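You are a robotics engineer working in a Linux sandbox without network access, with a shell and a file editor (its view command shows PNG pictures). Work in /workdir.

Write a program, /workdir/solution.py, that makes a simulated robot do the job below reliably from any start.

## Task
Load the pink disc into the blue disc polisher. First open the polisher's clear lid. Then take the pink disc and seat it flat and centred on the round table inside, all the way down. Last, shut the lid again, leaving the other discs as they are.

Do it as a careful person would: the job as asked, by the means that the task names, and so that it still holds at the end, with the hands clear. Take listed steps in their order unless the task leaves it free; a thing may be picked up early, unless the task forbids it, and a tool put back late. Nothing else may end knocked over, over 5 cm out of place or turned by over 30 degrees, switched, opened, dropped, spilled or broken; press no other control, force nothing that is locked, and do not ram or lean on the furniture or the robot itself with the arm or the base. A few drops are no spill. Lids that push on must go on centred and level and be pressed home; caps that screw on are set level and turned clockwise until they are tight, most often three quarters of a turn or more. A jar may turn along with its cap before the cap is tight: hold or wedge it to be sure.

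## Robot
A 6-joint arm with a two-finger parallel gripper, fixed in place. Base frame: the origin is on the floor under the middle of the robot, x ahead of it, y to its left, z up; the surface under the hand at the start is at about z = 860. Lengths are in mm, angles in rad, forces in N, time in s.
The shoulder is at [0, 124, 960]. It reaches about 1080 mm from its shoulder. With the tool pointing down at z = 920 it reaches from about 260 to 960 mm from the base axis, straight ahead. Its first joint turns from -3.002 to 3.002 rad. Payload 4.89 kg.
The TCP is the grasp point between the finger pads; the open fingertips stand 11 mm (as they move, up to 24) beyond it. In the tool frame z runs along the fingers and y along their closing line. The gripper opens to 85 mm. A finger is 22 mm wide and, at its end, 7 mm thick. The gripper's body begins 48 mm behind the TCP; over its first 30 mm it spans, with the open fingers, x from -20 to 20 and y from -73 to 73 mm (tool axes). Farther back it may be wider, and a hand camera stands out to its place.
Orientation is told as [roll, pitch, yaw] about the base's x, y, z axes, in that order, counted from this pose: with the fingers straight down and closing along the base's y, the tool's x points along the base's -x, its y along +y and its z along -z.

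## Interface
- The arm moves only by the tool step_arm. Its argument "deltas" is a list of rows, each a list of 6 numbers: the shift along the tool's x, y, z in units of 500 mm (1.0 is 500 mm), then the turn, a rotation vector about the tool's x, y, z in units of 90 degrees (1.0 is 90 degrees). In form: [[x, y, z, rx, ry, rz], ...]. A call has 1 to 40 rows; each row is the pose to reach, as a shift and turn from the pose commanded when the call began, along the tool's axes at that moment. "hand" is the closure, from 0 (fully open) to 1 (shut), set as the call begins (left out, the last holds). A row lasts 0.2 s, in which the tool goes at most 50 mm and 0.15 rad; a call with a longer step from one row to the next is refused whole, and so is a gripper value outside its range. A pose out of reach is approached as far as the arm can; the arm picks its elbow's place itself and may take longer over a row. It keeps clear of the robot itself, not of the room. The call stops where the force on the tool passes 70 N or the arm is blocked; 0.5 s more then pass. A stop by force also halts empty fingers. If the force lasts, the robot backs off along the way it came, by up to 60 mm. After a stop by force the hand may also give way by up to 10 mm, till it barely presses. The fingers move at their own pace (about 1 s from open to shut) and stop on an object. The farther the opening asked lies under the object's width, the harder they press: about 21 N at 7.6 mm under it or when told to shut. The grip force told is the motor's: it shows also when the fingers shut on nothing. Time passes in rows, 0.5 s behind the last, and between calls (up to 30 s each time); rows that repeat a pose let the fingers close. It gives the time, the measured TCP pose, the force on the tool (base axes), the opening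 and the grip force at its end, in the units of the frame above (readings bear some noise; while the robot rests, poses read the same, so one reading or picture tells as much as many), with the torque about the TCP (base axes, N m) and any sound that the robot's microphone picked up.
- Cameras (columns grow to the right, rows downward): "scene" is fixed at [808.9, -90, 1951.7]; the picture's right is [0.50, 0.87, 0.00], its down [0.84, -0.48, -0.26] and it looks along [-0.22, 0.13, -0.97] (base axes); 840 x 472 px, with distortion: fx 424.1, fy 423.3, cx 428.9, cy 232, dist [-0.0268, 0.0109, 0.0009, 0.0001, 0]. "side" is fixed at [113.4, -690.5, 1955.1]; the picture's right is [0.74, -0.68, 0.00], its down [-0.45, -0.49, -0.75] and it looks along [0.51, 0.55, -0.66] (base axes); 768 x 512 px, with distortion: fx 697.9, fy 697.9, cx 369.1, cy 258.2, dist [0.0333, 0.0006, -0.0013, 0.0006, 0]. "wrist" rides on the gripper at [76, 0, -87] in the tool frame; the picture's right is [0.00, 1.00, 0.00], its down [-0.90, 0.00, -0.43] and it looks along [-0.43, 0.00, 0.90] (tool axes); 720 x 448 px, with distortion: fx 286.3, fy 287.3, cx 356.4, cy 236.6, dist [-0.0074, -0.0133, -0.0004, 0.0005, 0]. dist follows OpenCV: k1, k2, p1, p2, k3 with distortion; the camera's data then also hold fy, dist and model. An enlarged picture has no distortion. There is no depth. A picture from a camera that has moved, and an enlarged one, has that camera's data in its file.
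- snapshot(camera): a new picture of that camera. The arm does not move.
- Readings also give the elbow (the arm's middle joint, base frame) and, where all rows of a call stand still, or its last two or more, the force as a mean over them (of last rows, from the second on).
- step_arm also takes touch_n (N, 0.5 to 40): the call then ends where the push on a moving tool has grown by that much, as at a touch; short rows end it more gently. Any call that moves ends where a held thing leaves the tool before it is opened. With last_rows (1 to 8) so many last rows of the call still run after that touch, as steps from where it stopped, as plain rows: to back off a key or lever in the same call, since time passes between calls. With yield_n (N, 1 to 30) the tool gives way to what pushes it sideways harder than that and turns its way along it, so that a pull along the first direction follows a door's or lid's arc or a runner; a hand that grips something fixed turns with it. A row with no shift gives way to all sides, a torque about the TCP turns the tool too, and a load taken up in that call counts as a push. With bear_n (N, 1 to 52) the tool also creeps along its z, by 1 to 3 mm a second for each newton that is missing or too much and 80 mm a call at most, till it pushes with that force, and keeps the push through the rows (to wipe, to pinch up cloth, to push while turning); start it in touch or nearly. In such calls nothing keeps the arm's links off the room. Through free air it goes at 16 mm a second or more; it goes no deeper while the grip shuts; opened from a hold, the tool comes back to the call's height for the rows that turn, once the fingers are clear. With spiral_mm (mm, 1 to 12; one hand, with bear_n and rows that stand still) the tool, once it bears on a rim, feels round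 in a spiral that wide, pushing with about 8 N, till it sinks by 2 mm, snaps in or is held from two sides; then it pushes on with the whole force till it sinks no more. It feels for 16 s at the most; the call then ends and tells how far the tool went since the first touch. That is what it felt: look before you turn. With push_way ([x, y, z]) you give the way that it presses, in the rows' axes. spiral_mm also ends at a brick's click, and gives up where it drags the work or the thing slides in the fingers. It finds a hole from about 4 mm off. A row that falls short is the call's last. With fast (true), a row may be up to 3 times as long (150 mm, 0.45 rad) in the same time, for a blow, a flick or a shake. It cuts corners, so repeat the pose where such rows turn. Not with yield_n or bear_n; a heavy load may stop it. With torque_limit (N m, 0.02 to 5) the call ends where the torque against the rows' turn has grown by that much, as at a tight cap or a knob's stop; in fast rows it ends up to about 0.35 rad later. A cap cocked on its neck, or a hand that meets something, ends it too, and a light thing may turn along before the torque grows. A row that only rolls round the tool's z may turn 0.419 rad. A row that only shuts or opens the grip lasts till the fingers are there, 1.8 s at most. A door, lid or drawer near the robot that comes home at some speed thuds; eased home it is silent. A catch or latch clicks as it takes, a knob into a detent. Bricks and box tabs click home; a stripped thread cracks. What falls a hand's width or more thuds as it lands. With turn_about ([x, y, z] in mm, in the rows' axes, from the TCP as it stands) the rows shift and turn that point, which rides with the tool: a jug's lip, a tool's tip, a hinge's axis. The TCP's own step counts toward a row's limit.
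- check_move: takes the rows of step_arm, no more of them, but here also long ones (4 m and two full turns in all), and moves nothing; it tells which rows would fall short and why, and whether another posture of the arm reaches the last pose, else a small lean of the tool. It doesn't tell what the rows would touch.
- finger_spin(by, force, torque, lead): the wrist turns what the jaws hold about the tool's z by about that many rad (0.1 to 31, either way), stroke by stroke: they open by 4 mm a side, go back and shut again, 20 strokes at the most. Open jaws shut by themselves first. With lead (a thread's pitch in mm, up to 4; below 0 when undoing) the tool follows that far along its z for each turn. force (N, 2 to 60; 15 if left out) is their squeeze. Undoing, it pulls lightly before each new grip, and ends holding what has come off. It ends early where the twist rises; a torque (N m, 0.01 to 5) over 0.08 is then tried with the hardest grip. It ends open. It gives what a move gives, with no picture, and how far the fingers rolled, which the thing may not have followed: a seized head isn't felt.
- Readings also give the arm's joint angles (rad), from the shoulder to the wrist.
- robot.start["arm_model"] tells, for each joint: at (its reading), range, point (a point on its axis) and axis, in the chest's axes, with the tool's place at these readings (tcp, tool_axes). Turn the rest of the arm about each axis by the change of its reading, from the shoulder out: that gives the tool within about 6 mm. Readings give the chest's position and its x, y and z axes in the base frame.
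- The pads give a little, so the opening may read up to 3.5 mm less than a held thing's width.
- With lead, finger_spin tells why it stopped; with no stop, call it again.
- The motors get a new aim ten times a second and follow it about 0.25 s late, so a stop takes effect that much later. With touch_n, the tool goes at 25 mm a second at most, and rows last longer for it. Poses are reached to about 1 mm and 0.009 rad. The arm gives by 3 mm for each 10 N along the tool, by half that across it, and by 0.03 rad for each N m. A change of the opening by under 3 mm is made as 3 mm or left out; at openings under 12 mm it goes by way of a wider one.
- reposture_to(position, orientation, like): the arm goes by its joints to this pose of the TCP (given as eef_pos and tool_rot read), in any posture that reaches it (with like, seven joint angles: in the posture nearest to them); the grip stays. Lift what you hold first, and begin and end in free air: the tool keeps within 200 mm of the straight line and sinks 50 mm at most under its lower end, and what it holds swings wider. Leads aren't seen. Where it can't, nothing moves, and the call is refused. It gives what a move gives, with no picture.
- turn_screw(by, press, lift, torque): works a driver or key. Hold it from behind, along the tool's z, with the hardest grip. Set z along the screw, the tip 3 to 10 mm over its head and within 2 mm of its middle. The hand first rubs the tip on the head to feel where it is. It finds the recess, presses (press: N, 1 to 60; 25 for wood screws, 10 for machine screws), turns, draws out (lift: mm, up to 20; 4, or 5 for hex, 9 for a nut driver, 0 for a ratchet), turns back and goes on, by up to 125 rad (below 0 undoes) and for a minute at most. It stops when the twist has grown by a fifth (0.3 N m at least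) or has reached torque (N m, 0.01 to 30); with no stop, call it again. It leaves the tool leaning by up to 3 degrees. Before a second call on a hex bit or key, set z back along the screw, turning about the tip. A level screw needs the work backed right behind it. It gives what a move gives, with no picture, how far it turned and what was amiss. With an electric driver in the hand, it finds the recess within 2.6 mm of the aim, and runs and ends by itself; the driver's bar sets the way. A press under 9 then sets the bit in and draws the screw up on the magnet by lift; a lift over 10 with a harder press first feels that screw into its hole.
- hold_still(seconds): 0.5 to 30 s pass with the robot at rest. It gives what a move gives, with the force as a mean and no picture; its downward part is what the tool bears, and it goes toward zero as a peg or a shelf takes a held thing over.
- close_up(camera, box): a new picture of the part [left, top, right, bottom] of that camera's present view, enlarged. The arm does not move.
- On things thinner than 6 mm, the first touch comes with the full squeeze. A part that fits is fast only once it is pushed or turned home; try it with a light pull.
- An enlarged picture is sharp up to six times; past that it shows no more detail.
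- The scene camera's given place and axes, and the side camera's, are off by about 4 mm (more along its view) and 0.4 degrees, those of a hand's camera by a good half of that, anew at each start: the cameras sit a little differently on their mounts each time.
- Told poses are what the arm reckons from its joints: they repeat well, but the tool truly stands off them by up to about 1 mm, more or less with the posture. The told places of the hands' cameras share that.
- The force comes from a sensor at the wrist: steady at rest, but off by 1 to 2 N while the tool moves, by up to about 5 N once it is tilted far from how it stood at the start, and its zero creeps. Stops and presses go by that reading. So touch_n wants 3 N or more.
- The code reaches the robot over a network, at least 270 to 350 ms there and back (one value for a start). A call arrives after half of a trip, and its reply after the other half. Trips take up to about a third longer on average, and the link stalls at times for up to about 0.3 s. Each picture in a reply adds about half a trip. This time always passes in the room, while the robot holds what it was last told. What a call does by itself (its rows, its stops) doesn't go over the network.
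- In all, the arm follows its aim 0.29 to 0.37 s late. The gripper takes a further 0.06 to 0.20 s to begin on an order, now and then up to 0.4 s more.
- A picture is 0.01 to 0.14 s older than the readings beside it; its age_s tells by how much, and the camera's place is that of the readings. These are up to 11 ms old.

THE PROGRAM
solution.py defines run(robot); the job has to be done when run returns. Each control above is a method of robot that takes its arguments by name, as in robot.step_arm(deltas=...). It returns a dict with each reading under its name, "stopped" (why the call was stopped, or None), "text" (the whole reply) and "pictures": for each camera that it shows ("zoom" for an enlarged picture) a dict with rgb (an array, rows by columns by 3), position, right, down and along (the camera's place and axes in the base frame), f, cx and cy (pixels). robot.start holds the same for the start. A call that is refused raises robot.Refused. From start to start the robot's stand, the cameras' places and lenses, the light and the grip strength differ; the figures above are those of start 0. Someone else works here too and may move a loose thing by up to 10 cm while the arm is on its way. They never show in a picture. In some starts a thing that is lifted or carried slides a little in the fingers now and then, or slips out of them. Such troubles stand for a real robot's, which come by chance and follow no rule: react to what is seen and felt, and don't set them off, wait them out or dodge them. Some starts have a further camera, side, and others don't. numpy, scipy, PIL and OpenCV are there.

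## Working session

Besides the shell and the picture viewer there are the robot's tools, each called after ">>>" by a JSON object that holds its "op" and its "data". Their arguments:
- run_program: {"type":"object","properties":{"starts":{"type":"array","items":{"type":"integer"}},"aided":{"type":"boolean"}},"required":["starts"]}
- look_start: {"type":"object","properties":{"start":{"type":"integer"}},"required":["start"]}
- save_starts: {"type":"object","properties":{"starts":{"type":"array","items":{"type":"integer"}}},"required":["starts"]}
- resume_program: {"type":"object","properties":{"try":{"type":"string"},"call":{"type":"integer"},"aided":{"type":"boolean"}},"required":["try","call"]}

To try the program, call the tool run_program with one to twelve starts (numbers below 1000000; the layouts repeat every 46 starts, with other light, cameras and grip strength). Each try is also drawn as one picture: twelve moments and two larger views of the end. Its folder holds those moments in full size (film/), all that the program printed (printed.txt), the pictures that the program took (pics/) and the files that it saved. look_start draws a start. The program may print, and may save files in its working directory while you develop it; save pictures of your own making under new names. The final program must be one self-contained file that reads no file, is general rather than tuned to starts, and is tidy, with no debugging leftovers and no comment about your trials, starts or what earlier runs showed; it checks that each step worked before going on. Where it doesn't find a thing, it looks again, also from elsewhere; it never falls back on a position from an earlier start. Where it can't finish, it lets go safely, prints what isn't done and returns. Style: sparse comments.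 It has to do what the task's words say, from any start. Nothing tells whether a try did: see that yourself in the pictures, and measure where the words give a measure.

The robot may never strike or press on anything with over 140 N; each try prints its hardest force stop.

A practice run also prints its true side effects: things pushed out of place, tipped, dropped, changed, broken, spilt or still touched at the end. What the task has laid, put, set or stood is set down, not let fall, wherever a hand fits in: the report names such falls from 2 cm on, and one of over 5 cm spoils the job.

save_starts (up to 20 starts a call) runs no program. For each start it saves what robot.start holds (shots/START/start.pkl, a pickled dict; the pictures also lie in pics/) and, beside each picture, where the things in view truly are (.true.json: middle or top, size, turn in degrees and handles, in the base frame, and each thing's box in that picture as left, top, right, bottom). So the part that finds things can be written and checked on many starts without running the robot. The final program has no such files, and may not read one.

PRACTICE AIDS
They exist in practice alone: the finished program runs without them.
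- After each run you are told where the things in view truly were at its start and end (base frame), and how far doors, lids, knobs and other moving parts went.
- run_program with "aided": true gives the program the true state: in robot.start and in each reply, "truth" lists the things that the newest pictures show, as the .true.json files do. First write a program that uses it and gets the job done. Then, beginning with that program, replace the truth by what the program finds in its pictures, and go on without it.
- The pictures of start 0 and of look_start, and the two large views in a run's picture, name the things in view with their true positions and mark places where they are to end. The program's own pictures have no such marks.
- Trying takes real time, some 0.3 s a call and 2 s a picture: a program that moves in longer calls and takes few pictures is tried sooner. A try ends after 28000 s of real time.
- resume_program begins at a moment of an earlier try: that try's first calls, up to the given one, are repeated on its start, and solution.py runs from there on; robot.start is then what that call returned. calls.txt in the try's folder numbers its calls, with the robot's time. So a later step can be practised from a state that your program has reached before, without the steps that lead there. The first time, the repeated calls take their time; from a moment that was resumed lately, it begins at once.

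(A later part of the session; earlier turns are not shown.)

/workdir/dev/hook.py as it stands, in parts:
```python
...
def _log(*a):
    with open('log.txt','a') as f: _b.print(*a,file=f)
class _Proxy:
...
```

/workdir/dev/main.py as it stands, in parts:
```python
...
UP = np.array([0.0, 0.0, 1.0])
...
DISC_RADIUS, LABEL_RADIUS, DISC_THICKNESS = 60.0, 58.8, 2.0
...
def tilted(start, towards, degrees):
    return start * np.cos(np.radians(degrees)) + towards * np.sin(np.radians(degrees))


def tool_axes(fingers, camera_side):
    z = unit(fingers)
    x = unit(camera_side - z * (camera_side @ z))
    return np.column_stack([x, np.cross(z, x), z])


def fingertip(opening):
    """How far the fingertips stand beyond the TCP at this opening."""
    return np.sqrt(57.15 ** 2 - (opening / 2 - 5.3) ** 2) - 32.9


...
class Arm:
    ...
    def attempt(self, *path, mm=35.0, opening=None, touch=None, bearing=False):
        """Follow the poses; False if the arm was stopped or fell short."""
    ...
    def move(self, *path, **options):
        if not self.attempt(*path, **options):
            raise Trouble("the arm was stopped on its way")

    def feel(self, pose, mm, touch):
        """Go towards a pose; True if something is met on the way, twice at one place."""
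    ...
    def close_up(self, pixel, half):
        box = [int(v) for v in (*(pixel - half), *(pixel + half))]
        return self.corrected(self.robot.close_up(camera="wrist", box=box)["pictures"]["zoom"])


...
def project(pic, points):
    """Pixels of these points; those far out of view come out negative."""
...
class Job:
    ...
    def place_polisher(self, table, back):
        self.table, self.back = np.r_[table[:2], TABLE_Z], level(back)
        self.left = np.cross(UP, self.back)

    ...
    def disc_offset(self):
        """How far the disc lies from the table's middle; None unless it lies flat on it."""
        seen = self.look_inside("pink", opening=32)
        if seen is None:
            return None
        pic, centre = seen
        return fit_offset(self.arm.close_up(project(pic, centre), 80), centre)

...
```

```bash
cd /workdir; for r in 049 050 051; do echo == $r; cut -c1-150 runs/${r}_start5017/log.txt; done; cat dev/exp_n3.py
```

```text
== 049
2 view_polisher 5.4 [ 661.7  109.7 1163.4] f [ 0.3 -1.   0.2] w 85.1 q6 -2.332  
3 view_polisher 6.8 [ 673.3  134.3 1160.1] f [-0.3 -0.6  0.3] w 85.1 q6 -2.409  
4 view_polisher truth [([797.0, -193.0, 926.0], 93, -45.0)] [-0.0]
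   >> measure_polisher (array([699.3, 104.2, 925. ]), array([0.7, 0.7, 0. ])) 
6 view_polisher 12.6 [ 711.6   93.  1160.1] f [0.1 0.2 0.3] w 85.1 q6 -0.108  
7 view_polisher 15.2 [ 725.4   78.6 1159.5] f [ 0.5  0.  -0.1] w 85.1 q6 0.7  
8 view_polisher truth [([797.0, -193.0, 926.0], 93, -45.0)] [-0.0]
   >> measure_polisher (array([700., 105., 925.]), array([0.7, 0.7, 0. ])) 
   >> view_polisher True (array([713.8, 118.8, 917. ]), np.float64(45.0))
9 take_bar 19.1 [ 627.3   72.3 1008.4] f [-0.3 -0.2  0.9] w 21.3 q6 0.829  
10 take_bar 20.3 [ 630.9   71.8 1005.3] f [-0.1 -0.3  1.8] w 21.3 q6 0.829  
11 take_bar 23.1 [658.9  73.7 976.2] f [-1.  -0.2  1.6] w 21.3 q6 0.84  
12 take_bar 24.8 [658.7  73.5 975.8] f [-0.6 -0.2  1.5] w 8.0 q6 0.845  
   >> take_bar None 
13 turn_lid 29.9 [ 728.   142.7 1085.7] f [ 0.7  0.7 -5.6] w 8.0 q6 0.89  
14 turn_lid 33.5 [ 797.   212.  1089.2] f [-2.3 -1.9 -4.3] w 8.0 q6 0.969  
15 leave_bar 35.0 [ 797.6  212.2 1088.3] f [-0.4 -0.2  0.6] w 21.7 q6 0.958  
16 leave_bar 37.1 [ 781.7  226.3 1129.2] f [ 0.3 -0.5  0.7] w 21.7 q6 0.984  
17 turn_lid 38.9 [ 690.8  134.6 1127. ] f [-0.4 -0.5  0.1] w 21.7 q6 0.866  
   >> turn_lid None 96.56808638030535
18 measure_table 41.5 [ 745.9   87.  1041.9] f [ 0.2 -0.3  0.1] w 21.7 q6 0.716  
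19 measure_table truth [([797.0, -193.0, 926.0], 93, -45.0)] [96.1]
20 measure_table 43.5 [ 671.4   76.3 1106.6] f [ 0.3  0.  -0.3] w 21.7 q6 0.689  
21 measure_table 48.5 [ 671.7   76.3 1106.8] f [ 0.2 -0.3 -0.4] w 21.7 q6 -1.635  
22 measure_table 51.5 [ 681.1  151.  1041.7] f [ 0.3 -0.3 -0.1] w 21.7 q6 -2.327  
23 measure_table truth [([797.0, -193.0, 926.0], 93, -45.0)] [96.1]
24 measure_table 53.6 [ 670.9   76.1 1106.6] f [ 0.3 -0.3  0. ] w 21.7 q6 -2.45  
   >> measure_table None (array([713.6, 118.7, 917. ]), array([-0.1, -0.6, -1.3]))
26 search_disc 58.3 [ 658.4 -249.4 1160.2] f [ 0.7 -0.1 -0.1] w 24.3 q6 -1.457  
27 search_disc truth [([797.0, -193.0, 926.0], 93, -45.0)] [96.1]
   >> fit_standing (array([ 796.4, -193.5,  924.7]), array([-0.7, -0.7, -0. ]), np.float64(0.8166666666666667)) 
   >> grasp_lean 0.0 
29 locate_disc 63.0 [ 705.6 -257.4 1075.3] f [ 0.3 -0.1  0.1] w 24.3 q6 -2.937  
30 locate_disc truth [([797.0, -193.0, 926.0], 93, -45.0)] [96.1]
   >> fit_standing (array([ 795.5, -193.7,  925.7]), array([-0.7, -0.7, -0. ]), np.float64(0.9)) 
   >> grasp_lean 0.0 
32 locate_disc 65.4 [ 757.4 -204.  1043.8] f [ 0.2 -0.1  0. ] w 24.3 q6 -2.824  
33 locate_disc truth [([797.0, -193.0, 926.0], 93, -45.0)] [96.1]
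   >> fit_standing (array([ 795.6, -193.2,  924.7]), array([-0.7, -0.7, -0. ]), np.float64(0.9333333333333333)) 
34 grip_disc 67.4 [ 797.1 -191.9 1041. ] f [ 0.2 -0.2  0.1] w 24.3 q6 -2.794  
35 grip_disc 71.4 [ 797.4 -191.5  967. ] f [-0.4  0.4  0. ] w 24.3 q6 -2.794  
36 grip_disc 73.2 [ 797.4 -191.4  967. ] f [ 0.2  0.5 -0.2] w 1.5 q6 -2.793  
   >> grip_disc True 
37 draw_disc 75.2 [ 797.4 -191.8 1016.9] f [ 0.6  0.  -0.6] w 1.5 q6 -2.782  
38 draw_disc 77.4 [ 761.8 -156.2 1126.2] f [0.1 0.5 0.2] w 1.5 q6 -2.758  
   >> draw_disc True 
39 look_inside 82.4 [ 712.7  118.3 1133.9] f [ 0.9 -0.4  0.1] w 1.5 q6 -0.026  
40 look_inside truth [([713.0, 119.0, 1084.0], 90, -180.0)] [96.1]
   >> fit_lying [713.2 118.9 917. ] 
41 lay_disc 84.3 [ 714.2  128.7 1065. ] f [0.8 0.2 0.5] w 1.5 q6 -0.01  
42 lay_disc 89.6 [ 714.   129.  1026.3] f [0.8 0.2 1.1] w 1.5 q6 -0.01 stopped in row 23: the force on the tool changed by as much as was ask 
43 lay_disc 91.1 [ 714.   129.  1026.3] f [0.8 0.1 1.1] w 1.5 q6 -0.01 stopped in row 3: the force on the tool changed by as much as was aske 
44 lay_disc 94.5 [713.3  96.8 995.5] f [0.7 0.  1.6] w 1.5 q6 -0.429  
45 lay_disc 96.4 [713.3  96.8 995.5] f [ 1.  -0.5  1.8] w 8.0 q6 -0.429  
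46 lay_disc 98.2 [ 712.9   81.4 1009.3] f [1.7 0.5 1.5] w 8.0 q6 -0.459  
47 lay_disc 100.0 [ 712.9   81.3 1009.4] f [1.4 0.6 1.5] w 31.9 q6 -0.459  
48 lay_disc 104.8 [713.8  67.2 947.6] f [0.7 0.2 0.4] w 31.9 q6 -0.236  
49 lay_disc 106.6 [714.   60.6 947.6] f [0.6 0.6 0. ] w 31.9 q6 -0.236  
50 lay_disc 108.4 [ 713.7  118.6 1041.8] f [0.2 0.2 0.4] w 31.9 q6 -0.024  
   >> lay_disc None 
51 look_inside 110.0 [ 713.4  118.7 1133.7] f [ 0.1 -0.3 -0.6] w 31.9 q6 -0.024  
52 look_inside truth [([713.0, 119.0, 918.0], 0, 179.0)] [96.2]
   >> fit_lying [712.6 116.7 919. ] 
53 disc_offset truth [([713.0, 119.0, 918.0], 0, 179.0)] [96.2]
   >> disc_offset [-0.7 -2.2  0. ] 
54 look_inside 112.2 [ 713.5  118.7 1133.6] f [ 0.2  0.1 -0.6] w 31.9 q6 -0.024  
55 look_inside truth [([713.0, 119.0, 918.0], 0, 179.0)] [96.2]
   >> fit_lying [712.6 116.6 919. ] 
56 take_bar 116.0 [ 781.9  226.9 1128. ] f [-0.4  0.   0.1] w 20.9 q6 0.988  
57 take_bar 117.2 [ 783.8  224.9 1123.3] f [-0.4  0.3  0.4] w 20.9 q6 0.983  
58 take_bar 119.8 [ 797.2  210.8 1088.4] f [-0.7  0.4  0.4] w 20.9 q6 0.956  
59 take_bar 121.6 [ 797.2  210.7 1088.3] f [0.2 0.5 0.4] w 8.0 q6 0.965  
   >> take_bar None 
60 turn_lid 126.7 [ 698.1  111.5 1062.4] f [ 2.2  0.9 -1.4] w 8.0 q6 0.85  
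61 turn_lid 130.2 [660.2  74.  984.9] f [-1.   0.5  2.4] w 8.0 q6 0.838  
62 turn_lid 134.2 [658.7  72.6 976.4] f [0.7 0.4 2.6] w 8.0 q6 0.843 stopped in row 16: the force on the tool changed by as much as was ask 
63 leave_bar 135.8 [658.6  72.4 976.2] f [0.5 0.6 2. ] w 21.7 q6 0.838  
64 leave_bar 137.8 [ 627.7   71.7 1008.5] f [-0.4 -0.3  1.3] w 21.7 q6 0.824  
65 turn_lid 139.8 [ 536.1  -20.7 1119.5] f [-0.1  0.2  1.2] w 21.7 q6 0.539  
   >> turn_lid None 0.10958968677715933
== 050
1 look_inside 110.7 [ 714.2  118.4 1133.7] f [-0.4  0.  -0.5] w 31.9 q6 -0.021  
2 look_inside truth [([715.0, 116.0, 918.0], 0, -180.0)] [96.3]
   >> fit_lying [714.4 113.8 919. ] 
3 disc_offset truth [([715.0, 116.0, 918.0], 0, -180.0)] [96.3]
   >> disc_offset [ 0.7 -5.2  0. ] 
4 nudge_disc 114.2 [714.3  51.  967.6] f [0.1 0.1 0.3] w 0.0 q6 0.0  
5 nudge_disc 117.2 [714.2  50.9 940.3] f [-0.6  0.2  0.1] w 0.0 q6 0.0  
6 nudge_disc 121.0 [714.6  60.  941.3] f [-0.1 -2.4  3.4] w 0.0 q6 0.016  
7 nudge_disc 123.0 [713.6  51.6 942.9] f [ 0.  -0.1 -0.2] w 0.0 q6 0.002  
8 nudge_disc 124.8 [ 713.8   90.5 1031.7] f [-0.1  0.  -0.1] w 0.0 q6 0.052  
9 look_inside 126.6 [ 713.7  118.7 1134. ] f [ 0.5  0.  -0.3] w 31.9 q6 -0.024  
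10 look_inside truth [([715.0, 117.0, 918.0], 0, -180.0)] [96.3]
   >> fit_lying [714.3 114.8 919. ] 
11 disc_offset truth [([715.0, 117.0, 918.0], 0, -180.0)] [96.3]
   >> disc_offset [ 0.7 -4.1  0. ] 
12 nudge_disc 129.9 [714.   52.9 966.7] f [ 0.3  0.1 -0.2] w 0.0 q6 -0.002  
13 nudge_disc 132.7 [714.1  52.3 939.5] f [-0.1  0.2  0.3] w 0.0 q6 0.0  
14 nudge_disc 136.1 [714.1  59.6 941.2] f [ 0.3 -2.3  2.2] w 0.0 q6 0.014  
15 nudge_disc 138.1 [713.8  52.7 942.8] f [-0.2  0.3 -0.2] w 0.0 q6 0.002  
16 nudge_disc 139.9 [ 713.5   89.8 1032.5] f [ 0.1  0.2 -0.4] w 0.0 q6 0.056  
17 look_inside 141.8 [ 713.8  118.1 1133.8] f [ 0.4 -0.4 -0.2] w 31.9 q6 -0.028  
18 look_inside truth [([715.0, 117.0, 918.0], 0, -180.0)] [96.3]
   >> fit_lying [714.5 115.3 919. ] 
19 disc_offset truth [([715.0, 117.0, 918.0], 0, -180.0)] [96.3]
   >> disc_offset [ 0.6 -3.7  0. ] 
== 051
1 look_inside 110.7 [ 714.3  118.2 1133.7] f [-0.4  0.  -0.5] w 31.9 q6 -0.021  
2 look_inside truth [([715.0, 116.0, 918.0], 0, -180.0)] [96.3]
   >> fit_lying [714.2 113.8 919. ] 
3 disc_offset truth [([715.0, 116.0, 918.0], 0, -180.0)] [96.3]
   >> disc_offset [ 0.7 -5.2  0. ] 
4 drag 113.9 [714.4 113.6 955.5] f [0.3 0.1 0.7] w 0.0 q6 -0.031  
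5 drag 118.3 [715.  113.2 941.8] f [0.2 0.3 0.9] w 0.0 q6 -0.031 stopped in row 17: the force on the tool changed by as much as was ask 
6 drag 119.8 [715.1 113.1 941.8] f [0.8 0.2 1. ] w 0.0 q6 -0.033 stopped in row 3: the force on the tool changed by as much as was aske 
7 drag 123.5 [714.4 117.9 941.7] f [ 1.2 -1.8  2.7] w 0.0 q6 -0.03  
8 drag 125.5 [713.8 118.3 953.1] f [ 0.8 -0.3 -0.7] w 0.0 q6 -0.031  
9 look_inside 127.7 [ 714.2  118.4 1134.2] f [ 0.4 -0.6  0.2] w 31.9 q6 -0.03  
10 look_inside truth [([715.0, 116.0, 918.0], 0, -176.0)] [96.3]
   >> fit_lying [714.6 114.  919. ] 
11 disc_offset truth [([715.0, 116.0, 918.0], 0, -176.0)] [96.3]
   >> disc_offset [ 0.7 -4.9  0. ] 
RESULT drag [-0.7  5.2 -0. ] 1.0 [ 0.7 -5.2  0. ] [ 0.7 -4.9  0. ]
12 drag 130.8 [715.  113.4 955.5] f [0.2 0.  0.2] w 0.0 q6 -0.038  
13 drag 135.0 [715.1 114.  941.6] f [0.4 0.5 1.7] w 0.0 q6 -0.037 stopped in row 17: the force on the tool changed by as much as was ask 
14 drag 136.6 [714.7 113.9 941.6] f [-0.1 -0.3  1. ] w 0.0 q6 -0.028 stopped in row 3: the force on the tool changed by as much as was aske 
15 drag 139.6 [716.9 114.1 941.6] f [-2.  -0.3  5.7] w 0.0 q6 -0.028  
16 drag 141.6 [717.  114.1 953.7] f [0.7 0.3 0.3] w 0.0 q6 -0.028  
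17 look_inside 143.8 [ 713.2  119.6 1134.3] f [ 0.   0.  -0.1] w 31.9 q6 -0.028  
18 look_inside truth [([716.0, 116.0, 918.0], 0, -174.0)] [96.4]
   >> fit_lying [715.4 114.4 919. ] 
19 disc_offset truth [([716.0, 116.0, 918.0], 0, -174.0)] [96.4]
   >> disc_offset [ 1.4 -4.7  0. ] 
RESULT drag [3. 0. 0.] 2.0 [ 0.7 -4.9  0. ] [ 1.4 -4.7  0. ]
20 drag 147.0 [715.5 114.2 955.1] f [ 0.3 -0.1 -0.2] w 0.0 q6 -0.035  
21 drag 151.3 [715.6 114.  942. ] f [ 0.4 -0.1  0.9] w 0.0 q6 -0.035 stopped in row 17: the force on the tool changed by as much as was ask 
22 drag 153.0 [715.2 113.8 941.7] f [0.6 0.4 0.8] w 0.0 q6 -0.03 stopped in row 4: the force on the tool changed by as much as was aske 
23 drag 156.2 [714.5 117.6 941.9] f [ 1.  -1.3  3. ] w 0.0 q6 -0.03  
24 drag 158.2 [714.5 118.  954.3] f [ 0.6 -0.6  0.3] w 0.0 q6 -0.03  
25 look_inside 160.4 [ 714.3  118.8 1133.9] f [ 0.3 -0.1  0.2] w 31.9 q6 -0.028  
26 look_inside truth [([716.0, 117.0, 918.0], 0, -166.0)] [96.4]
   >> fit_lying [715.6 114.5 919. ] 
27 disc_offset truth [([716.0, 117.0, 918.0], 0, -166.0)] [96.4]
   >> disc_offset [ 1.7 -4.3  0. ] 
RESULT drag [-1.4  4.7 -0. ] 0.5 [ 1.4 -4.7  0. ] [ 1.7 -4.3  0. ]
28 drag 163.6 [716.  114.  954.7] f [0.4 0.4 1. ] w 0.0 q6 -0.035  
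29 drag 167.6 [716.2 114.3 941.9] f [ 0.3 -0.4  1.1] w 0.0 q6 -0.035 stopped in row 16: the force on the tool changed by as much as was ask 
30 drag 169.0 [716.  114.4 942. ] f [ 0.  -0.3  1.1] w 0.0 q6 -0.028 stopped in row 3: the force on the tool changed by as much as was aske 
31 drag 172.0 [715.6 111.5 941.7] f [-0.7  1.1  2.6] w 0.0 q6 -0.04  
32 drag 174.1 [715.1 111.7 953.3] f [-0.2  0.4 -0.5] w 0.0 q6 -0.038  
33 look_inside 176.3 [ 713.7  119.1 1134.1] f [0.5 0.1 0.6] w 31.9 q6 -0.028  
34 look_inside truth [([716.0, 116.0, 918.0], 0, -170.0)] [96.5]
   >> fit_lying [715.4 114.3 919. ] 
35 disc_offset truth [([716.0, 116.0, 918.0], 0, -170.0)] [96.5]
   >> disc_offset [ 1.6 -4.7  0. ] 
RESULT drag [ 0. -4.  0.] 1.0 [ 1.7 -4.3  0. ] [ 1.6 -4.7  0. ]
36 push 179.7 [713.9  51.8 967.1] f [-0.4 -0.6  0.1] w 0.0 q6 0.002  
37 push 182.7 [713.8  51.5 939.7] f [-0.2 -0.5 -0.1] w 0.0 q6 0.002  
38 push 187.5 [714.4  63.4 941.4] f [ 0.3 -1.8  3.8] w 0.0 q6 0.023  
39 push 189.9 [714.1  52.3 943. ] f [ 0.  -0.4  0. ] w 0.0 q6 0.003  
40 push 191.7 [ 713.2   90.5 1031.2] f [-0.2 -0.3  0.1] w 0.0 q6 0.059  
41 look_inside 193.5 [ 713.2  119.5 1134. ] f [-0.3  0.   0.3] w 31.9 q6 -0.026  
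42 look_inside truth [([716.0, 119.0, 918.0], 0, -170.0)] [96.5]
   >> fit_lying [716.1 117.1 919. ] 
43 disc_offset truth [([716.0, 119.0, 918.0], 0, -170.0)] [96.5]
   >> disc_offset [ 1.7 -2.   0. ] 
RESULT push 56 -2 6 [ 1.6 -4.7  0. ] [ 1.7 -2.   0. ]

def white_balance(pic): return np.array([0.997, 0.994, 1.01])
def run(robot):
    r=_Proxy(robot); r.start=dict(robot.hold_still(seconds=0.5),pictures={'wrist':None}); job=Job(r); arm=job.arm
    job.place_polisher(np.array([713.88,118.7]),np.array([0.7052,0.709,0.])); arm.camera_error=np.array([-.06,-.65,-1.24])
    def drag(off,shift,press):
        axes=tool_axes(-UP,job.left-job.back); p=job.table+off+(2+fingertip(0))*UP
        arm.move((p+12*UP,axes),opening=0)
        arm.feel((p-4*UP,axes),mm=1,touch=3)
        q=arm.pos-press*UP
        arm.attempt((q,axes),(q+shift,axes),mm=0.5,bearing=True)
        arm.move((arm.pos+12*UP,axes),mm=3)
        o=job.disc_offset(); _log('RESULT drag',shift,press,off,o); return o
    off=job.disc_offset()
    off=drag(off,-off,1.0)
    off=drag(off,np.array([3.,0,0]),2.0)
    off=drag(off,-off,0.5)
    off=drag(off,np.array([0,-4.,0]),1.0)
    def push(off,end,h,touch):
        corner=np.array([0,-1.,0]); side=np.cross(UP,corner)
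        axes = tool_axes(tilted(-UP, corner, 20), -side * np.sign(side @ job.back))
        inner_edge = fingertip(0) * axes[:, 2] - 7 * tilted(corner, UP, 20)
        def at(radius, height): return job.table + radius * corner + height * UP - inner_edge, axes
        start = min(DISC_RADIUS + off @ corner + 4, 69)
        arm.move(at(30, 90), at(start, 25), opening=0)
        arm.feel(at(start, h), mm=3, touch=4)
        arm.attempt(at(end, h), mm=0.7, touch=touch)
        arm.move(at(start, 2), mm=2); arm.move(at(start, 30), at(30, 90))
        o=job.disc_offset(); _log('RESULT push',end,h,touch,off,o); return o
    off=push(off,56,-2,6)
```

```bash
cd /workdir/dev; cat > exp_n4.py <<'E'

def white_balance(pic): return np.array([0.997, 0.994, 1.01])
def run(robot):
    r=_Proxy(robot); r.start=dict(robot.hold_still(seconds=0.5),pictures={'wrist':None}); job=Job(r); arm=job.arm
    job.place_polisher(np.array([713.88,118.7]),np.array([0.7052,0.709,0.])); arm.camera_error=np.array([-.06,-.65,-1.24])
    def push(off,end,h,touch,tilt=20,pic=False):
        corner=np.array([0,-1.,0]); side=np.cross(UP,corner)
        axes = tool_axes(tilted(-UP, corner, tilt), -side * np.sign(side @ job.back))
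        inner_edge = fingertip(0) * axes[:, 2] - 7 * tilted(corner, UP, tilt)
        def at(radius, height): return job.table + radius * corner + height * UP - inner_edge, axes
        start = min(DISC_RADIUS + off @ corner + 4, 69)
        arm.move(at(30, 90), at(start, 25), opening=0)
        arm.feel(at(start, h), mm=3, touch=4)
        for e in np.arange(start-2,end-0.1,-2):
            if not arm.attempt(at(e, h), mm=0.7, touch=touch,bearing=True): break
        if pic:
            p=robot.snapshot(camera='wrist')['pictures']['wrist']; px=project(p,job.table+62*corner)
            robot.close_up(camera='wrist',box=[int(v) for v in (*(px-50),*(px+50))])
        arm.move(at(start, 2), mm=2); arm.move(at(start, 30), at(30, 90))
        o=job.disc_offset(); _log('RESULT push',end,h,touch,off,o); return o
    off=job.disc_offset()
    off=push(off,56,-4.5,6,pic=True)
E
cat main.py hook.py exp_n4.py > ../solution.py
```

```text
(no output)
```

>>> {"op": "resume_program", "data": {"try": "048_start5017", "call": 53}}

```text
start 5017: the program ran to its end; ended at 135 s after 19 calls; force stops 0; side effects: none; picture: runs/053_start5017/film.png
truly, at the start (base frame, mm): disc polisher lid middle [712.0, 118.0, 940.0], turned to -0.0 degrees (shut 0.0, open 100.0); disc middle [797.0, -193.0, 926.0], turned -45.0 degrees; disc polisher well top [714.0, 120.0, 917.0], turned -45.0 degrees; disc middle [734.0, -256.0, 926.0], turned -45.0 degrees
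truly, at the end (base frame, mm): disc polisher lid middle [778.0, 185.0, 1019.0], turned to 96.4 degrees (shut 0.0, open 100.0); disc middle [715.0, 124.0, 918.0], turned 180.0 degrees; disc polisher well top [714.0, 120.0, 917.0], turned -45.0 degrees; disc polisher table middle [714.0, 120.0, 914.0], turned to 0.6 degrees (shut 0.0, open 360.0); disc polisher clean key middle [673.0, 9.0, 939.0], slid to -0.0 (shut 0.0, open 3.0); disc polisher repair key middle [602.0, 79.0, 939.0], slid to -0.0 (shut 0.0, open 3.0); disc polisher middle [700.0, 106.0, 897.0], turned -45.0 degrees; disc copier verify key middle [471.0, 216.0, 1037.0], slid to -0.0 (shut 0.0, open 3.0); disc polisher plug middle [914.0, 222.0, 955.0], turned -45.0 degrees; disc polisher cord middle [865.0, 202.0, 876.0]; disc copier middle [530.0, 332.0, 980.0], turned -45.0 degrees; disc copier upper tray middle [481.0, 283.0, 968.0], slid to 0.0 (shut 0.0, open 150.0); disc copier plug middle [716.0, 420.0, 955.0], turned -45.0 degrees; disc copier copy key middle [414.0, 273.0, 1037.0], slid to -0.0 (shut 0.0, open 3.0); disc middle [861.0, -129.0, 926.0], turned -45.0 degrees; disc middle [829.0, -161.0, 926.0], turned -45.0 degrees
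truly, parts that move: disc polisher lid turns from 0 (shut) to 100 (open) degrees: -0 at the start, -0 to 96.4 on the way, 96.4 at the end; disc polisher table turns from 0 (shut) to 360 (open) degrees: 0.3 at the start, 0.3 to 1.2 on the way, 0.6 at the end; disc polisher clean key slides from 0 (shut) to 3 (open) mm: -0 at the start, -0 to -0 on the way, -0 at the end; disc polisher repair key slides from 0 (shut) to 3 (open) mm: -0 at the start, -0 to -0 on the way, -0 at the end; disc copier verify key slides from 0 (shut) to 3 (open) mm: -0 at the start, -0 to -0 on the way, -0 at the end; disc copier upper tray slides from 0 (shut) to 150 (open) mm: 0 at the start, 0 to 0 on the way, 0 at the end; disc copier copy key slides from 0 (shut) to 3 (open) mm: -0 at the start, -0 to -0 on the way, -0 at the end; transfer bench third top drawer slides from 0 (shut) to 400 (open) mm: 0 at the start, 0 to 0 on the way, 0 at the end
```

```bash
cd /workdir; cut -c1-150 runs/053_start5017/log.txt; ls runs/053_start5017/pics
```

```text
1 look_inside 110.7 [ 714.3  118.2 1133.7] f [-0.4  0.  -0.5] w 31.9 q6 -0.021  
   >> fit_lying [714.2 113.8 919. ] 
   >> disc_offset [ 0.7 -5.2  0. ] 
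4 push 114.1 [713.8  50.9 966.8] f [-0.1  0.  -0.1] w 0.0 q6 0.0  
5 push 117.2 [714.1  50.9 937.9] f [-0.5  0.   0.8] w 0.0 q6 0.0  
6 push 119.0 [713.8  52.7 938. ] f [-0.3 -2.3  2.9] w 0.0 q6 0.003  
7 push 120.6 [714.2  55.3 938.1] f [-0.5 -2.1  3.3] w 0.0 q6 0.007  
8 push 122.2 [714.3  57.2 938. ] f [-0.4 -2.3  3. ] w 0.0 q6 0.01  
9 push 123.8 [714.4  59.  938.1] f [-0.4 -2.8  2.8] w 0.0 q6 0.014  
10 push 125.4 [714.6  59.9 939.2] f [-0.2 -4.3  4.3] w 0.0 q6 0.016  
11 push 127.0 [714.6  61.5 939.3] f [ 0.1 -5.3  4.5] w 0.0 q6 0.019  
12 push 130.3 [713.5  51.6 943.8] f [-0.1  0.5 -0.3] w 0.0 q6 0.0  
13 push 132.1 [ 713.5   91.2 1031.9] f [-0.4 -0.3  0.4] w 0.0 q6 0.065  
14 look_inside 133.9 [ 713.9  118.9 1134.3] f [0. 0. 0.] w 31.9 q6 -0.021  
   >> fit_lying [715.  122.9 919. ] 
   >> disc_offset [1.4 3.3 0. ] 
RESULT push 56 -4.5 6 [ 0.7 -5.2  0. ] [1.4 3.3 0. ]
072_wrist.json
072_wrist.png
075_wrist.json
075_wrist.png
076_zoom.json
076_zoom.png
088_wrist.json
088_wrist.png
089_zoom.json
089_zoom.png
094_wrist.json
094_wrist.png
095_zoom.json
095_zoom.png
```

View /workdir/runs/053_start5017/pics/089_zoom.png

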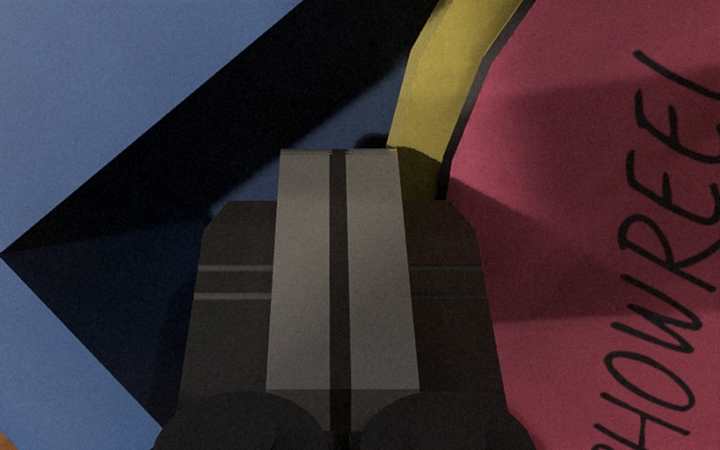

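```bash
cd /workdir/runs; for d in 0[2-4]*; do if [ -f $d/log.txt ] && grep -q nudge_disc $d/log.txt; then echo == $d; grep -E "nudge_disc|>> disc_offset|BIAS" $d/log.txt | awk '/disc_offset/{print; n=0; next} /BIAS/{print;next} {n++; if(n==2||n==3)print}' | cut -c1-110; fi; done | head -120
```

```text
== 022_start33
BIAS [-0.1  3.2  0. ]
   >> disc_offset [4.1 2.6 0. ] 
59 nudge_disc 114.5 [851.8 120.6 942.3] f [ 0.2 -0.5  0.5] w 0.0 q6 -1.585  
60 nudge_disc 117.2 [846.4 120.1 942.5] f [ 1.1 -0.6  2.3] w 0.0 q6 -1.587  
   >> disc_offset [4.  2.7 0. ] 
67 nudge_disc 132.7 [852.2 120.4 941.8] f [ 0.3 -0.7  0.2] w 0.0 q6 -1.59  
68 nudge_disc 135.4 [846.5 120.4 942.6] f [ 1.6 -0.3  2.3] w 0.0 q6 -1.59  
   >> disc_offset [3.9 2.8 0. ] 
75 nudge_disc 150.9 [852.6 120.  942. ] f [ 0.1 -0.9  0. ] w 0.0 q6 -1.59  
76 nudge_disc 153.8 [845.9 119.6 942.9] f [ 0.4 -0.3 -0.6] w 0.0 q6 -1.59  
   >> disc_offset [3.9 3.  0. ] 
83 nudge_disc 169.2 [852.5 119.9 942.2] f [ 0.5 -0.6  0.1] w 0.0 q6 -1.59  
84 nudge_disc 172.2 [845.5 120.3 942.5] f [-0.4 -0.5  2. ] w 0.0 q6 -1.59  
   >> disc_offset [3.8 3.  0. ] 
   >> disc_offset [3.7 3.  0. ] 
95 nudge_disc 190.7 [851.7 120.  942.5] f [ 0.1 -0.6 -0.3] w 0.0 q6 -1.59  
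96 nudge_disc 193.5 [846.5 119.5 942.6] f [ 1.1 -0.1  1.2] w 0.0 q6 -1.59  
   >> disc_offset [3.8 3.1 0. ] 
103 nudge_disc 208.9 [852.6 120.1 941.7] f [ 0.4 -0.4 -0.5] w 0.0 q6 -1.585  
104 nudge_disc 211.9 [846.2 120.5 942.5] f [ 1.8 -1.   2. ] w 0.0 q6 -1.585  
   >> disc_offset [3.6 3.3 0. ] 
111 nudge_disc 227.4 [852.6 120.2 941.8] f [ 0.6 -0.4 -0.1] w 0.0 q6 -1.588  
112 nudge_disc 230.2 [846.4 119.9 942.6] f [ 1.7 -0.5  2.5] w 0.0 q6 -1.588  
   >> disc_offset [3.4 3.3 0. ] 
119 nudge_disc 245.7 [852.5 119.9 942.6] f [ 0.4 -0.1  0.4] w 0.0 q6 -1.588  
120 nudge_disc 248.4 [846.4 120.3 942.6] f [ 1.4 -0.3  2. ] w 0.0 q6 -1.588  
   >> disc_offset [3.5 3.4 0. ] 
   >> disc_offset [3.5 3.4 0. ] 
131 nudge_disc 266.9 [851.9 120.2 942.1] f [ 0.3 -0.2 -0.2] w 0.0 q6 -1.592  
132 nudge_disc 269.6 [846.1 120.6 942.9] f [ 0.6 -0.1 -0.2] w 0.0 q6 -1.59  
   >> disc_offset [3.4 3.4 0. ] 
139 nudge_disc 285.0 [851.6 120.3 942.2] f [ 0.8 -0.6  0.2] w 0.0 q6 -1.585  
140 nudge_disc 287.8 [846.3 120.2 942.9] f [ 0.5 -0.2  0. ] w 0.0 q6 -1.595  
   >> disc_offset [3.3 3.5 0. ] 
147 nudge_disc 300.7 [784.3 187.7 942. ] f [ 0.3 -0.3  0.3] w 0.0 q6 0.002  
148 nudge_disc 303.4 [784.4 182.4 942.9] f [ 0.  -0.1  1.1] w 0.0 q6 -0.005  
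   >> disc_offset [3.3 3.3 0. ] 
155 nudge_disc 316.5 [852.3 120.  942.5] f [ 0.5 -0.3 -0.2] w 0.0 q6 -1.588  
156 nudge_disc 319.3 [846.1 120.3 942.6] f [ 0.4 -0.5  1.8] w 0.0 q6 -1.588  
   >> disc_offset [3.1 3.3 0. ] 
== 022_start35
BIAS [-1.3 -2.9  0. ]
   >> disc_offset [-3.1 -4.5  0. ] 
55 nudge_disc 117.7 [749.5  86.3 941.9] f [-0.4 -1.1 -0.5] w 0.0 q6 0.009  
56 nudge_disc 120.7 [749.6  93.1 943.2] f [-0.2 -2.4  1.3] w 0.0 q6 0.01  
   >> disc_offset [-3.2 -4.2  0. ] 
63 nudge_disc 132.7 [749.5  86.6 942.2] f [-0.3 -1.1 -0.3] w 0.0 q6 0.007  
64 nudge_disc 135.7 [749.2  92.5 943.1] f [-0.3 -2.4  2.8] w 0.0 q6 0.017  
   >> disc_offset [-3.2 -3.9  0. ] 
71 nudge_disc 147.6 [749.3  86.5 941.8] f [-0.2 -1.2 -0.1] w 0.0 q6 0.009  
72 nudge_disc 150.5 [749.5  93.2 943.3] f [-0.4 -2.6  2.2] w 0.0 q6 0.017  
   >> disc_offset [-3.2 -3.7  0. ] 
79 nudge_disc 162.4 [749.4  87.2 941.7] f [-0.5 -1.1  0.1] w 0.0 q6 0.01  
80 nudge_disc 165.2 [749.4  92.6 943.1] f [ 0.  -2.7  1.2] w 0.0 q6 0.017  
   >> disc_offset [-3.3 -3.3  0. ] 
   >> disc_offset [-3.3 -3.2  0. ] 
91 nudge_disc 182.4 [682.2 154.9 941.8] f [ 0.3 -0.7  0.1] w 0.0 q6 -1.541  
92 nudge_disc 185.2 [687.2 155.  942.7] f [-0.9 -0.4  1.4] w 0.0 q6 -1.541  
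   >> disc_offset [-3.1 -3.2  0. ] 
99 nudge_disc 198.7 [749.8  87.4 942.1] f [ 0.3 -1.4 -0.2] w 0.0 q6 0.007  
100 nudge_disc 201.4 [749.3  92.6 942.8] f [ 0.3 -2.7  1.6] w 0.0 q6 0.016  
   >> disc_offset [-3.3 -2.8  0. ] 
107 nudge_disc 214.9 [682.1 155.4 942.1] f [ 0.2  0.  -0.1] w 0.0 q6 -1.538  
108 nudge_disc 217.7 [687.6 154.4 942.9] f [-1.4 -0.2  1.6] w 0.0 q6 -1.539  
   >> disc_offset [-3.1 -2.9  0. ] 
115 nudge_disc 233.2 [682.5 155.2 942.5] f [ 0.9 -0.9  0.1] w 0.0 q6 -1.541  
116 nudge_disc 235.8 [687.7 155.4 942.7] f [-0.7 -0.5  1.5] w 0.0 q6 -1.531  
   >> disc_offset [-2.7 -2.9  0. ] 
== 022_start36
BIAS [-3.2 -0.4  0. ]
   >> disc_offset [-4.  -1.4  0. ] 
66 nudge_disc 135.7 [715.6 120.8 942. ] f [ 0.3 -0.2  1. ] w 0.0 q6 -1.585  
67 nudge_disc 138.6 [722.8 120.8 942.8] f [-0.5 -0.3  2.9] w 0.0 q6 -1.585  
   >> disc_offset [-3.5 -1.4  0. ] 
74 nudge_disc 154.1 [717.2 121.3 942.3] f [ 0.6 -0.3  1. ] w 0.0 q6 -1.588  
75 nudge_disc 156.8 [722.2 120.6 942.7] f [-0.3 -0.1  1.9] w 0.0 q6 -1.588  
   >> disc_offset [-3.3 -1.4  0. ] 
82 nudge_disc 172.1 [717.  121.  941.8] f [0.3 0.1 0.8] w 0.0 q6 -1.59  
83 nudge_disc 174.9 [722.8 120.8 942.6] f [-0.3 -0.3  2.1] w 0.0 q6 -1.59  
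   >> disc_offset [-2.9 -1.5  0. ] 
90 nudge_disc 190.2 [717.4 120.4 942.2] f [0.3 0.  0.6] w 0.0 q6 -1.59  
91 nudge_disc 192.8 [722.2 121.  942.4] f [-0.7  0.2  1.6] w 0.0 q6 -1.588  
   >> disc_offset [-2.7 -1.5  0. ] 
== 022_start37
BIAS [-0.4 -3.2  0. ]
   >> disc_offset [ 0.5 -3.8  0. ] 
76 nudge_disc 142.9 [716.   52.5 941.6] f [0.6 0.3 0.5] w 0.0 q6 -0.052  
77 nudge_disc 145.8 [715.8  59.3 943. ] f [ 0.2 -1.5  2.3] w 0.0 q6 -0.04  
   >> disc_offset [ 0.5 -3.2  0. ] 
84 nudge_disc 157.4 [715.3  53.8 942.3] f [-0.9 -0.1  0.4] w 0.0 q6 -0.049  
85 nudge_disc 160.1 [715.5  59.4 943.2] f [-0.5 -2.   1.4] w 0.0 q6 -0.04  
   >> disc_offset [ 0.3 -2.7  0. ] 
92 nudge_disc 171.5 [716.   54.4 941.7] f [-0.2  0.6 -0.1] w 0.0 q6 -0.049  
93 nudge_disc 174.0 [716.1  59.7 943. ] f [-0.3 -0.3  1.4] w 0.0 q6 -0.04  
   >> disc_offset [ 0.3 -2.6  0. ] 
100 nudge_disc 185.6 [716.1  54.3 941.8] f [-0.7 -0.6  0.7] w 0.0 q6 -0.051  
101 nudge_disc 188.1 [715.2  59.2 942.8] f [ 0.5 -1.   2.3] w 0.0 q6 -0.044  
   >> disc_offset [ 0.3 -2.3  0. ] 
== 022_start38
BIAS [-2.6 -1.8  0. ]
   >> disc_offset [-5.4 -4.5  0. ] 
55 nudge_disc 117.9 [678.8 154.9 942.1] f [-0.1  0.8 -0.2] w 0.0 q6 -1.541  
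56 nudge_disc 121.3 [686.1 155.1 943.3] f [0.1 0.8 0.7] w 0.0 q6 -1.541 stopped in row 12: the force on the to
   >> disc_offset [-5.2 -4.6  0. ] 
63 nudge_disc 136.9 [678.8 155.6 942.4] f [0.5 1.  0.3] w 0.0 q6 -1.541  
64 nudge_disc 140.3 [686.3 154.9 942.9] f [-1.7  0.8  2.7] w 0.0 q6 -1.534  
   >> disc_offset [-4.7 -4.7  0. ] 
71 nudge_disc 153.8 [748.8  86.7 942.4] f [-0.1 -0.2  0.4] w 0.0 q6 0.005  
72 nudge_disc 156.8 [748.7  92.4 943.2] f [-1.1 -1.9  3.3] w 0.0 q6 0.016  
   >> disc_offset [-4.6 -4.3  0. ] 
79 nudge_disc 170.3 [679.8 155.5 942.1] f [0.5 0.4 0.7] w 0.0 q6 -1.539  
80 nudge_disc 173.3 [686.5 155.2 943.2] f [-2.   0.5  3.6] w 0.0 q6 -1.541  
   >> disc_offset [-4.3 -4.5  0. ] 
   >> disc_offset [-4.3 -4.4  0. ] 
91 nudge_disc 190.3 [749.6  87.  942.4] f [-0.3  0.2 -0.1] w 0.0 q6 0.0  
92 nudge_disc 193.3 [748.4  92.8 943.4] f [-1.  -1.3  2.3] w 0.0 q6 0.009  
   >> disc_offset [-4.3 -4.1  0. ] 
99 nudge_disc 206.8 [680.1 155.2 942.3] f [0.2 0.7 0.1] w 0.0 q6 -1.539  
100 nudge_disc 209.8 [685.9 155.6 943. ] f [-1.5  0.7  1.5] w 0.0 q6 -1.539  
```

```bash
cd /workdir/runs; for d in 02[3-9]* 0[34]*; do if [ -f $d/log.txt ] && grep -q nudge_disc $d/log.txt; then echo == $d; grep -E "nudge_disc|>> disc_offset|BIAS" $d/log.txt | awk '/disc_offset/{print; n=0; next} /BIAS/{print;next} {n++; if(n==3)print}' | cut -c1-100; fi; done | head -70; cat ../dev/exp_nudge.py | head -40
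```

```text
== 026_start33
BIAS [2.8 1.5 0. ]
   >> disc_offset [4.  0.5 0. ] 
58 nudge_disc 120.4 [845.  119.7 942.1] f [-0.6 -1.1  3.2] w 0.0 q6 -1.588 stopped in row 12: the fo
   >> disc_offset [4.1 0.8 0. ] 
66 nudge_disc 139.0 [843.7 119.7 939.9] f [ 3.6 -1.5 -0.2] w 0.0 q6 -1.592  
   >> disc_offset [1.4 1.9 0. ] 
74 nudge_disc 155.3 [784.1 178.7 941.1] f [-0.4  2.2  3.3] w 0.0 q6 -0.058  
   >> disc_offset [1.5 1.6 0. ] 
== 026_start35
BIAS [ 2.6 -1.9  0. ]
   >> disc_offset [ 0.9 -3.7  0. ] 
56 nudge_disc 121.0 [750.1  96.5 941.5] f [-0.2 -3.8  3.1] w 0.0 q6 0.077  
   >> disc_offset [ 1.1 -1.9  0. ] 
== 026_start38
BIAS [ 3.1 -0.8  0. ]
   >> disc_offset [ 0.2 -3.5  0. ] 
56 nudge_disc 121.0 [748.   97.  941.8] f [-1.2 -1.4  1.8] w 0.0 q6 0.07  
   >> disc_offset [ 0.1 -1.4  0. ] 
== 026_start39
BIAS [-3.2  0.1  0. ]
   >> disc_offset [-5.  -1.1  0. ] 
56 nudge_disc 128.4 [654.7 120.  941.1] f [-3.3  0.5  3.6] w 0.0 q6 -1.59  
   >> disc_offset [-1.5 -1.1  0. ] 
== 026_start40
BIAS [-3.1 -0.6  0. ]
   >> disc_offset [-2.6 -1.5  0. ] 
60 nudge_disc 123.5 [690.6 155.5 941.6] f [-0.9  0.6  4.1] w 0.0 q6 -1.538 stopped in row 11: the fo
   >> disc_offset [-1.4 -1.5  0. ] 
== 027_start33
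   >> disc_offset [-0.6 -2.5  0. ] 
56 nudge_disc 117.1 [785.1  60.7 940.5] f [ 0.8 -1.5  1.2] w 0.0 q6 0.016  
   >> disc_offset [-0.6 -1.6  0. ] 
== 027_start36
   >> disc_offset [-2.5 -1.9  0. ] 
69 nudge_disc 140.5 [726.  120.7 941. ] f [-2.  -0.3  5.3] w 0.0 q6 -1.59  
   >> disc_offset [-1.6 -1.9  0. ] 
77 nudge_disc 156.8 [784.7  61.9 941.1] f [-0.9 -2.8  3.5] w 0.0 q6 0.017  
   >> disc_offset [-1.6 -1.5  0. ] 
== 027_start41
   >> disc_offset [-3.1 -1.5  0. ] 
56 nudge_disc 119.8 [690.  155.9 940.8] f [0.3 0.3 0.3] w 0.0 q6 -1.546 stopped in row 11: the force
   >> disc_offset [-1.2 -1.5  0. ] 
== 027_start42
   >> disc_offset [ 2.1 -2.5  0. ] 
67 nudge_disc 137.8 [749.9  97.  940.9] f [ 0.3 -1.5  2.6] w 0.0 q6 0.072  
   >> disc_offset [ 2.1 -2.   0. ] 
75 nudge_disc 154.6 [809.5 156.  940.4] f [1.4 0.4 1.3] w 0.0 q6 -1.538  
   >> disc_offset [ 1.9 -2.   0. ] 
83 nudge_disc 171.4 [750.1  97.  940.6] f [ 0.1 -1.2  1.8] w 0.0 q6 0.068  
   >> disc_offset [ 1.9 -1.9  0. ] 
91 nudge_disc 186.1 [750.4  96.7 940.4] f [ 0.4 -1.8  3.2] w 0.0 q6 0.077  
   >> disc_offset [ 1.9 -1.5  0. ] 
== 027_start44
   >> disc_offset [-0.3 -2.5  0. ] 
60 nudge_disc 130.0 [748.7  96.4 940.5] f [-0.1 -2.5  2. ] w 0.0 q6 0.075  
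   >> disc_offset [-0.3 -1.3  0. ] 
== 028_start11
BIAS [3.2 0.2 0. ]
   >> disc_offset [ 2.3 -1.7  0. ] 
65 nudge_disc 140.0 [844.6 189.8 940.2] f [ 3.1 -1.7  4.7] w 0.0 q6 -1.494  
   >> disc_offset [ 2.  -1.5  0. ] 
74 nudge_disc 160.3 [844.4 189.2 940.3] f [ 2.1 -1.3  4.5] w 0.0 q6 -1.504  
   >> disc_offset [ 1.9 -1.6  0. ] 
83 nudge_disc 179.5 [843.5 188.9 940.2] f [ 3.6 -1.3  5. ] w 0.0 q6 -1.503  
   >> disc_offset [ 0.7 -1.4  0. ] 
== 028_start33
BIAS [-1.9 -2.6  0. ]
   >> disc_offset [-2.7 -3.9  0. ] 
56 nudge_disc 117.0 [785.1  58.4 939.2] f [ 1.2 -0.9  2.2] w 0.0 q6 0.084  

def run(robot):
    r=_Proxy(robot); job=Job(r); arm=job.arm
    
    if arm.pos[0]>750: job.place_polisher(np.array([784.4,120.8]),np.array([1,1,0.])); arm.camera_error=np.array([-2.6,2.3,1.6])
    else: job.place_polisher(np.array([715.5,121.2]),np.array([1,1,0.])); arm.camera_error=np.array([-3,-2.6,3.9])
    def push(corner,tilt,start,end,h,touch=5):
        side=np.cross(UP,corner)
        axes = tool_axes(tilted(-UP, corner, tilt), -side * np.sign(side @ job.back))
        inner_edge = fingertip(0) * axes[:, 2] - 7 * tilted(corner, UP, tilt)
        def at(radius, height): return job.table + radius * corner + height * UP - inner_edge, axes
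        _log('PUSH',corner,tilt,start,end,h)
        arm.move(at(30, 90), at(start, 25), opening=0)
        if not arm.feel(at(start, h), mm=3, touch=4):
            arm.attempt(at(end, h), mm=0.7, touch=touch)
        arm.move(at(start, h+2), mm=2); arm.move(at(start, 30), at(30, 90))
        return job.disc_offset()
    Y=np.array([0,1.,0])
    off=job.disc_offset()
    for tilt,h in [(t,h) for t in (14,18,21) for h in (-1.5,-2.7,-4)]:
        if off[1]>-3.3: off=push(Y,25,70,60,-3)
        o0=off; off=push(-Y,tilt,min(68,63-off[1]),60,h); _log('RESULT',tilt,h,o0,off)
```

```bash
cd /workdir/runs; for d in 02[3-5]*; do echo == $d; grep -E "PUSH|RESULT| push " $d/log.txt | awk '/PUSH/{p=$0;n=0;next} /RESULT/{print l; print;next} {n++; if(n==3)l=$0}' | cut -c1-110; done | head -70
```

```text
== 023_start36
== 024_start36
== 025_start37
6 push 147.2 [715.6  59.3 941.8] f [-0.9 -2.1  3. ] w 0.0 q6 -0.024  
RESULT 14 -1.5 [ 0.5 -3.8  0. ] [ 0.5 -2.4  0. ]
22 push 178.0 [716.1  59.  941.1] f [-0.6 -0.7  2.6] w 0.0 q6 -0.024 stopped in row 11: the force on the tool 
RESULT 14 -2.7 [ 0.3 -4.3  0. ] [ 0.3 -1.5  0. ]
38 push 208.8 [715.7  58.6 940.5] f [-0.7 -0.7  6. ] w 0.0 q6 -0.023 stopped in row 11: the force on the tool 
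RESULT 14 -4 [ 0.5 -4.3  0. ] [ 0.7 -2.2  0. ]
54 push 239.5 [715.3  61.5 941.4] f [-1.3 -2.8  2.6] w 0.0 q6 0.0  
RESULT 18 -1.5 [ 0.7 -4.6  0. ] [ 0.8 -1.1  0. ]
70 push 270.3 [716.   62.  941.8] f [-1.1 -0.9  4. ] w 0.0 q6 0.003 stopped in row 11: the force on the tool c
RESULT 18 -2.7 [ 0.6 -4.3  0. ] [ 1.1 -2.1  0. ]
86 push 299.8 [715.5  54.8 939.2] f [-0.8 -0.7  3. ] w 0.0 q6 -0.007  
RESULT 18 -4 [ 0.9 -4.2  0. ] [ 0.8 -2.5  0. ]
103 push 333.2 [715.5  62.8 942. ] f [-0.5 -1.9  3.2] w 0.0 q6 0.028  
RESULT 21 -1.5 [ 0.7 -4.1  0. ] [ 1.  -1.5  0. ]
119 push 364.3 [715.3  61.8 940.5] f [-0.6 -3.3  4.4] w 0.0 q6 0.028  
RESULT 21 -2.7 [ 0.8 -4.1  0. ] [ 0.9 -1.3  0. ]
135 push 393.5 [714.9  56.3 939.4] f [-0.4 -0.8  3.9] w 0.0 q6 0.021  
RESULT 21 -4 [ 0.6 -4.1  0. ] [ 0.3 -2.6  0. ]
```

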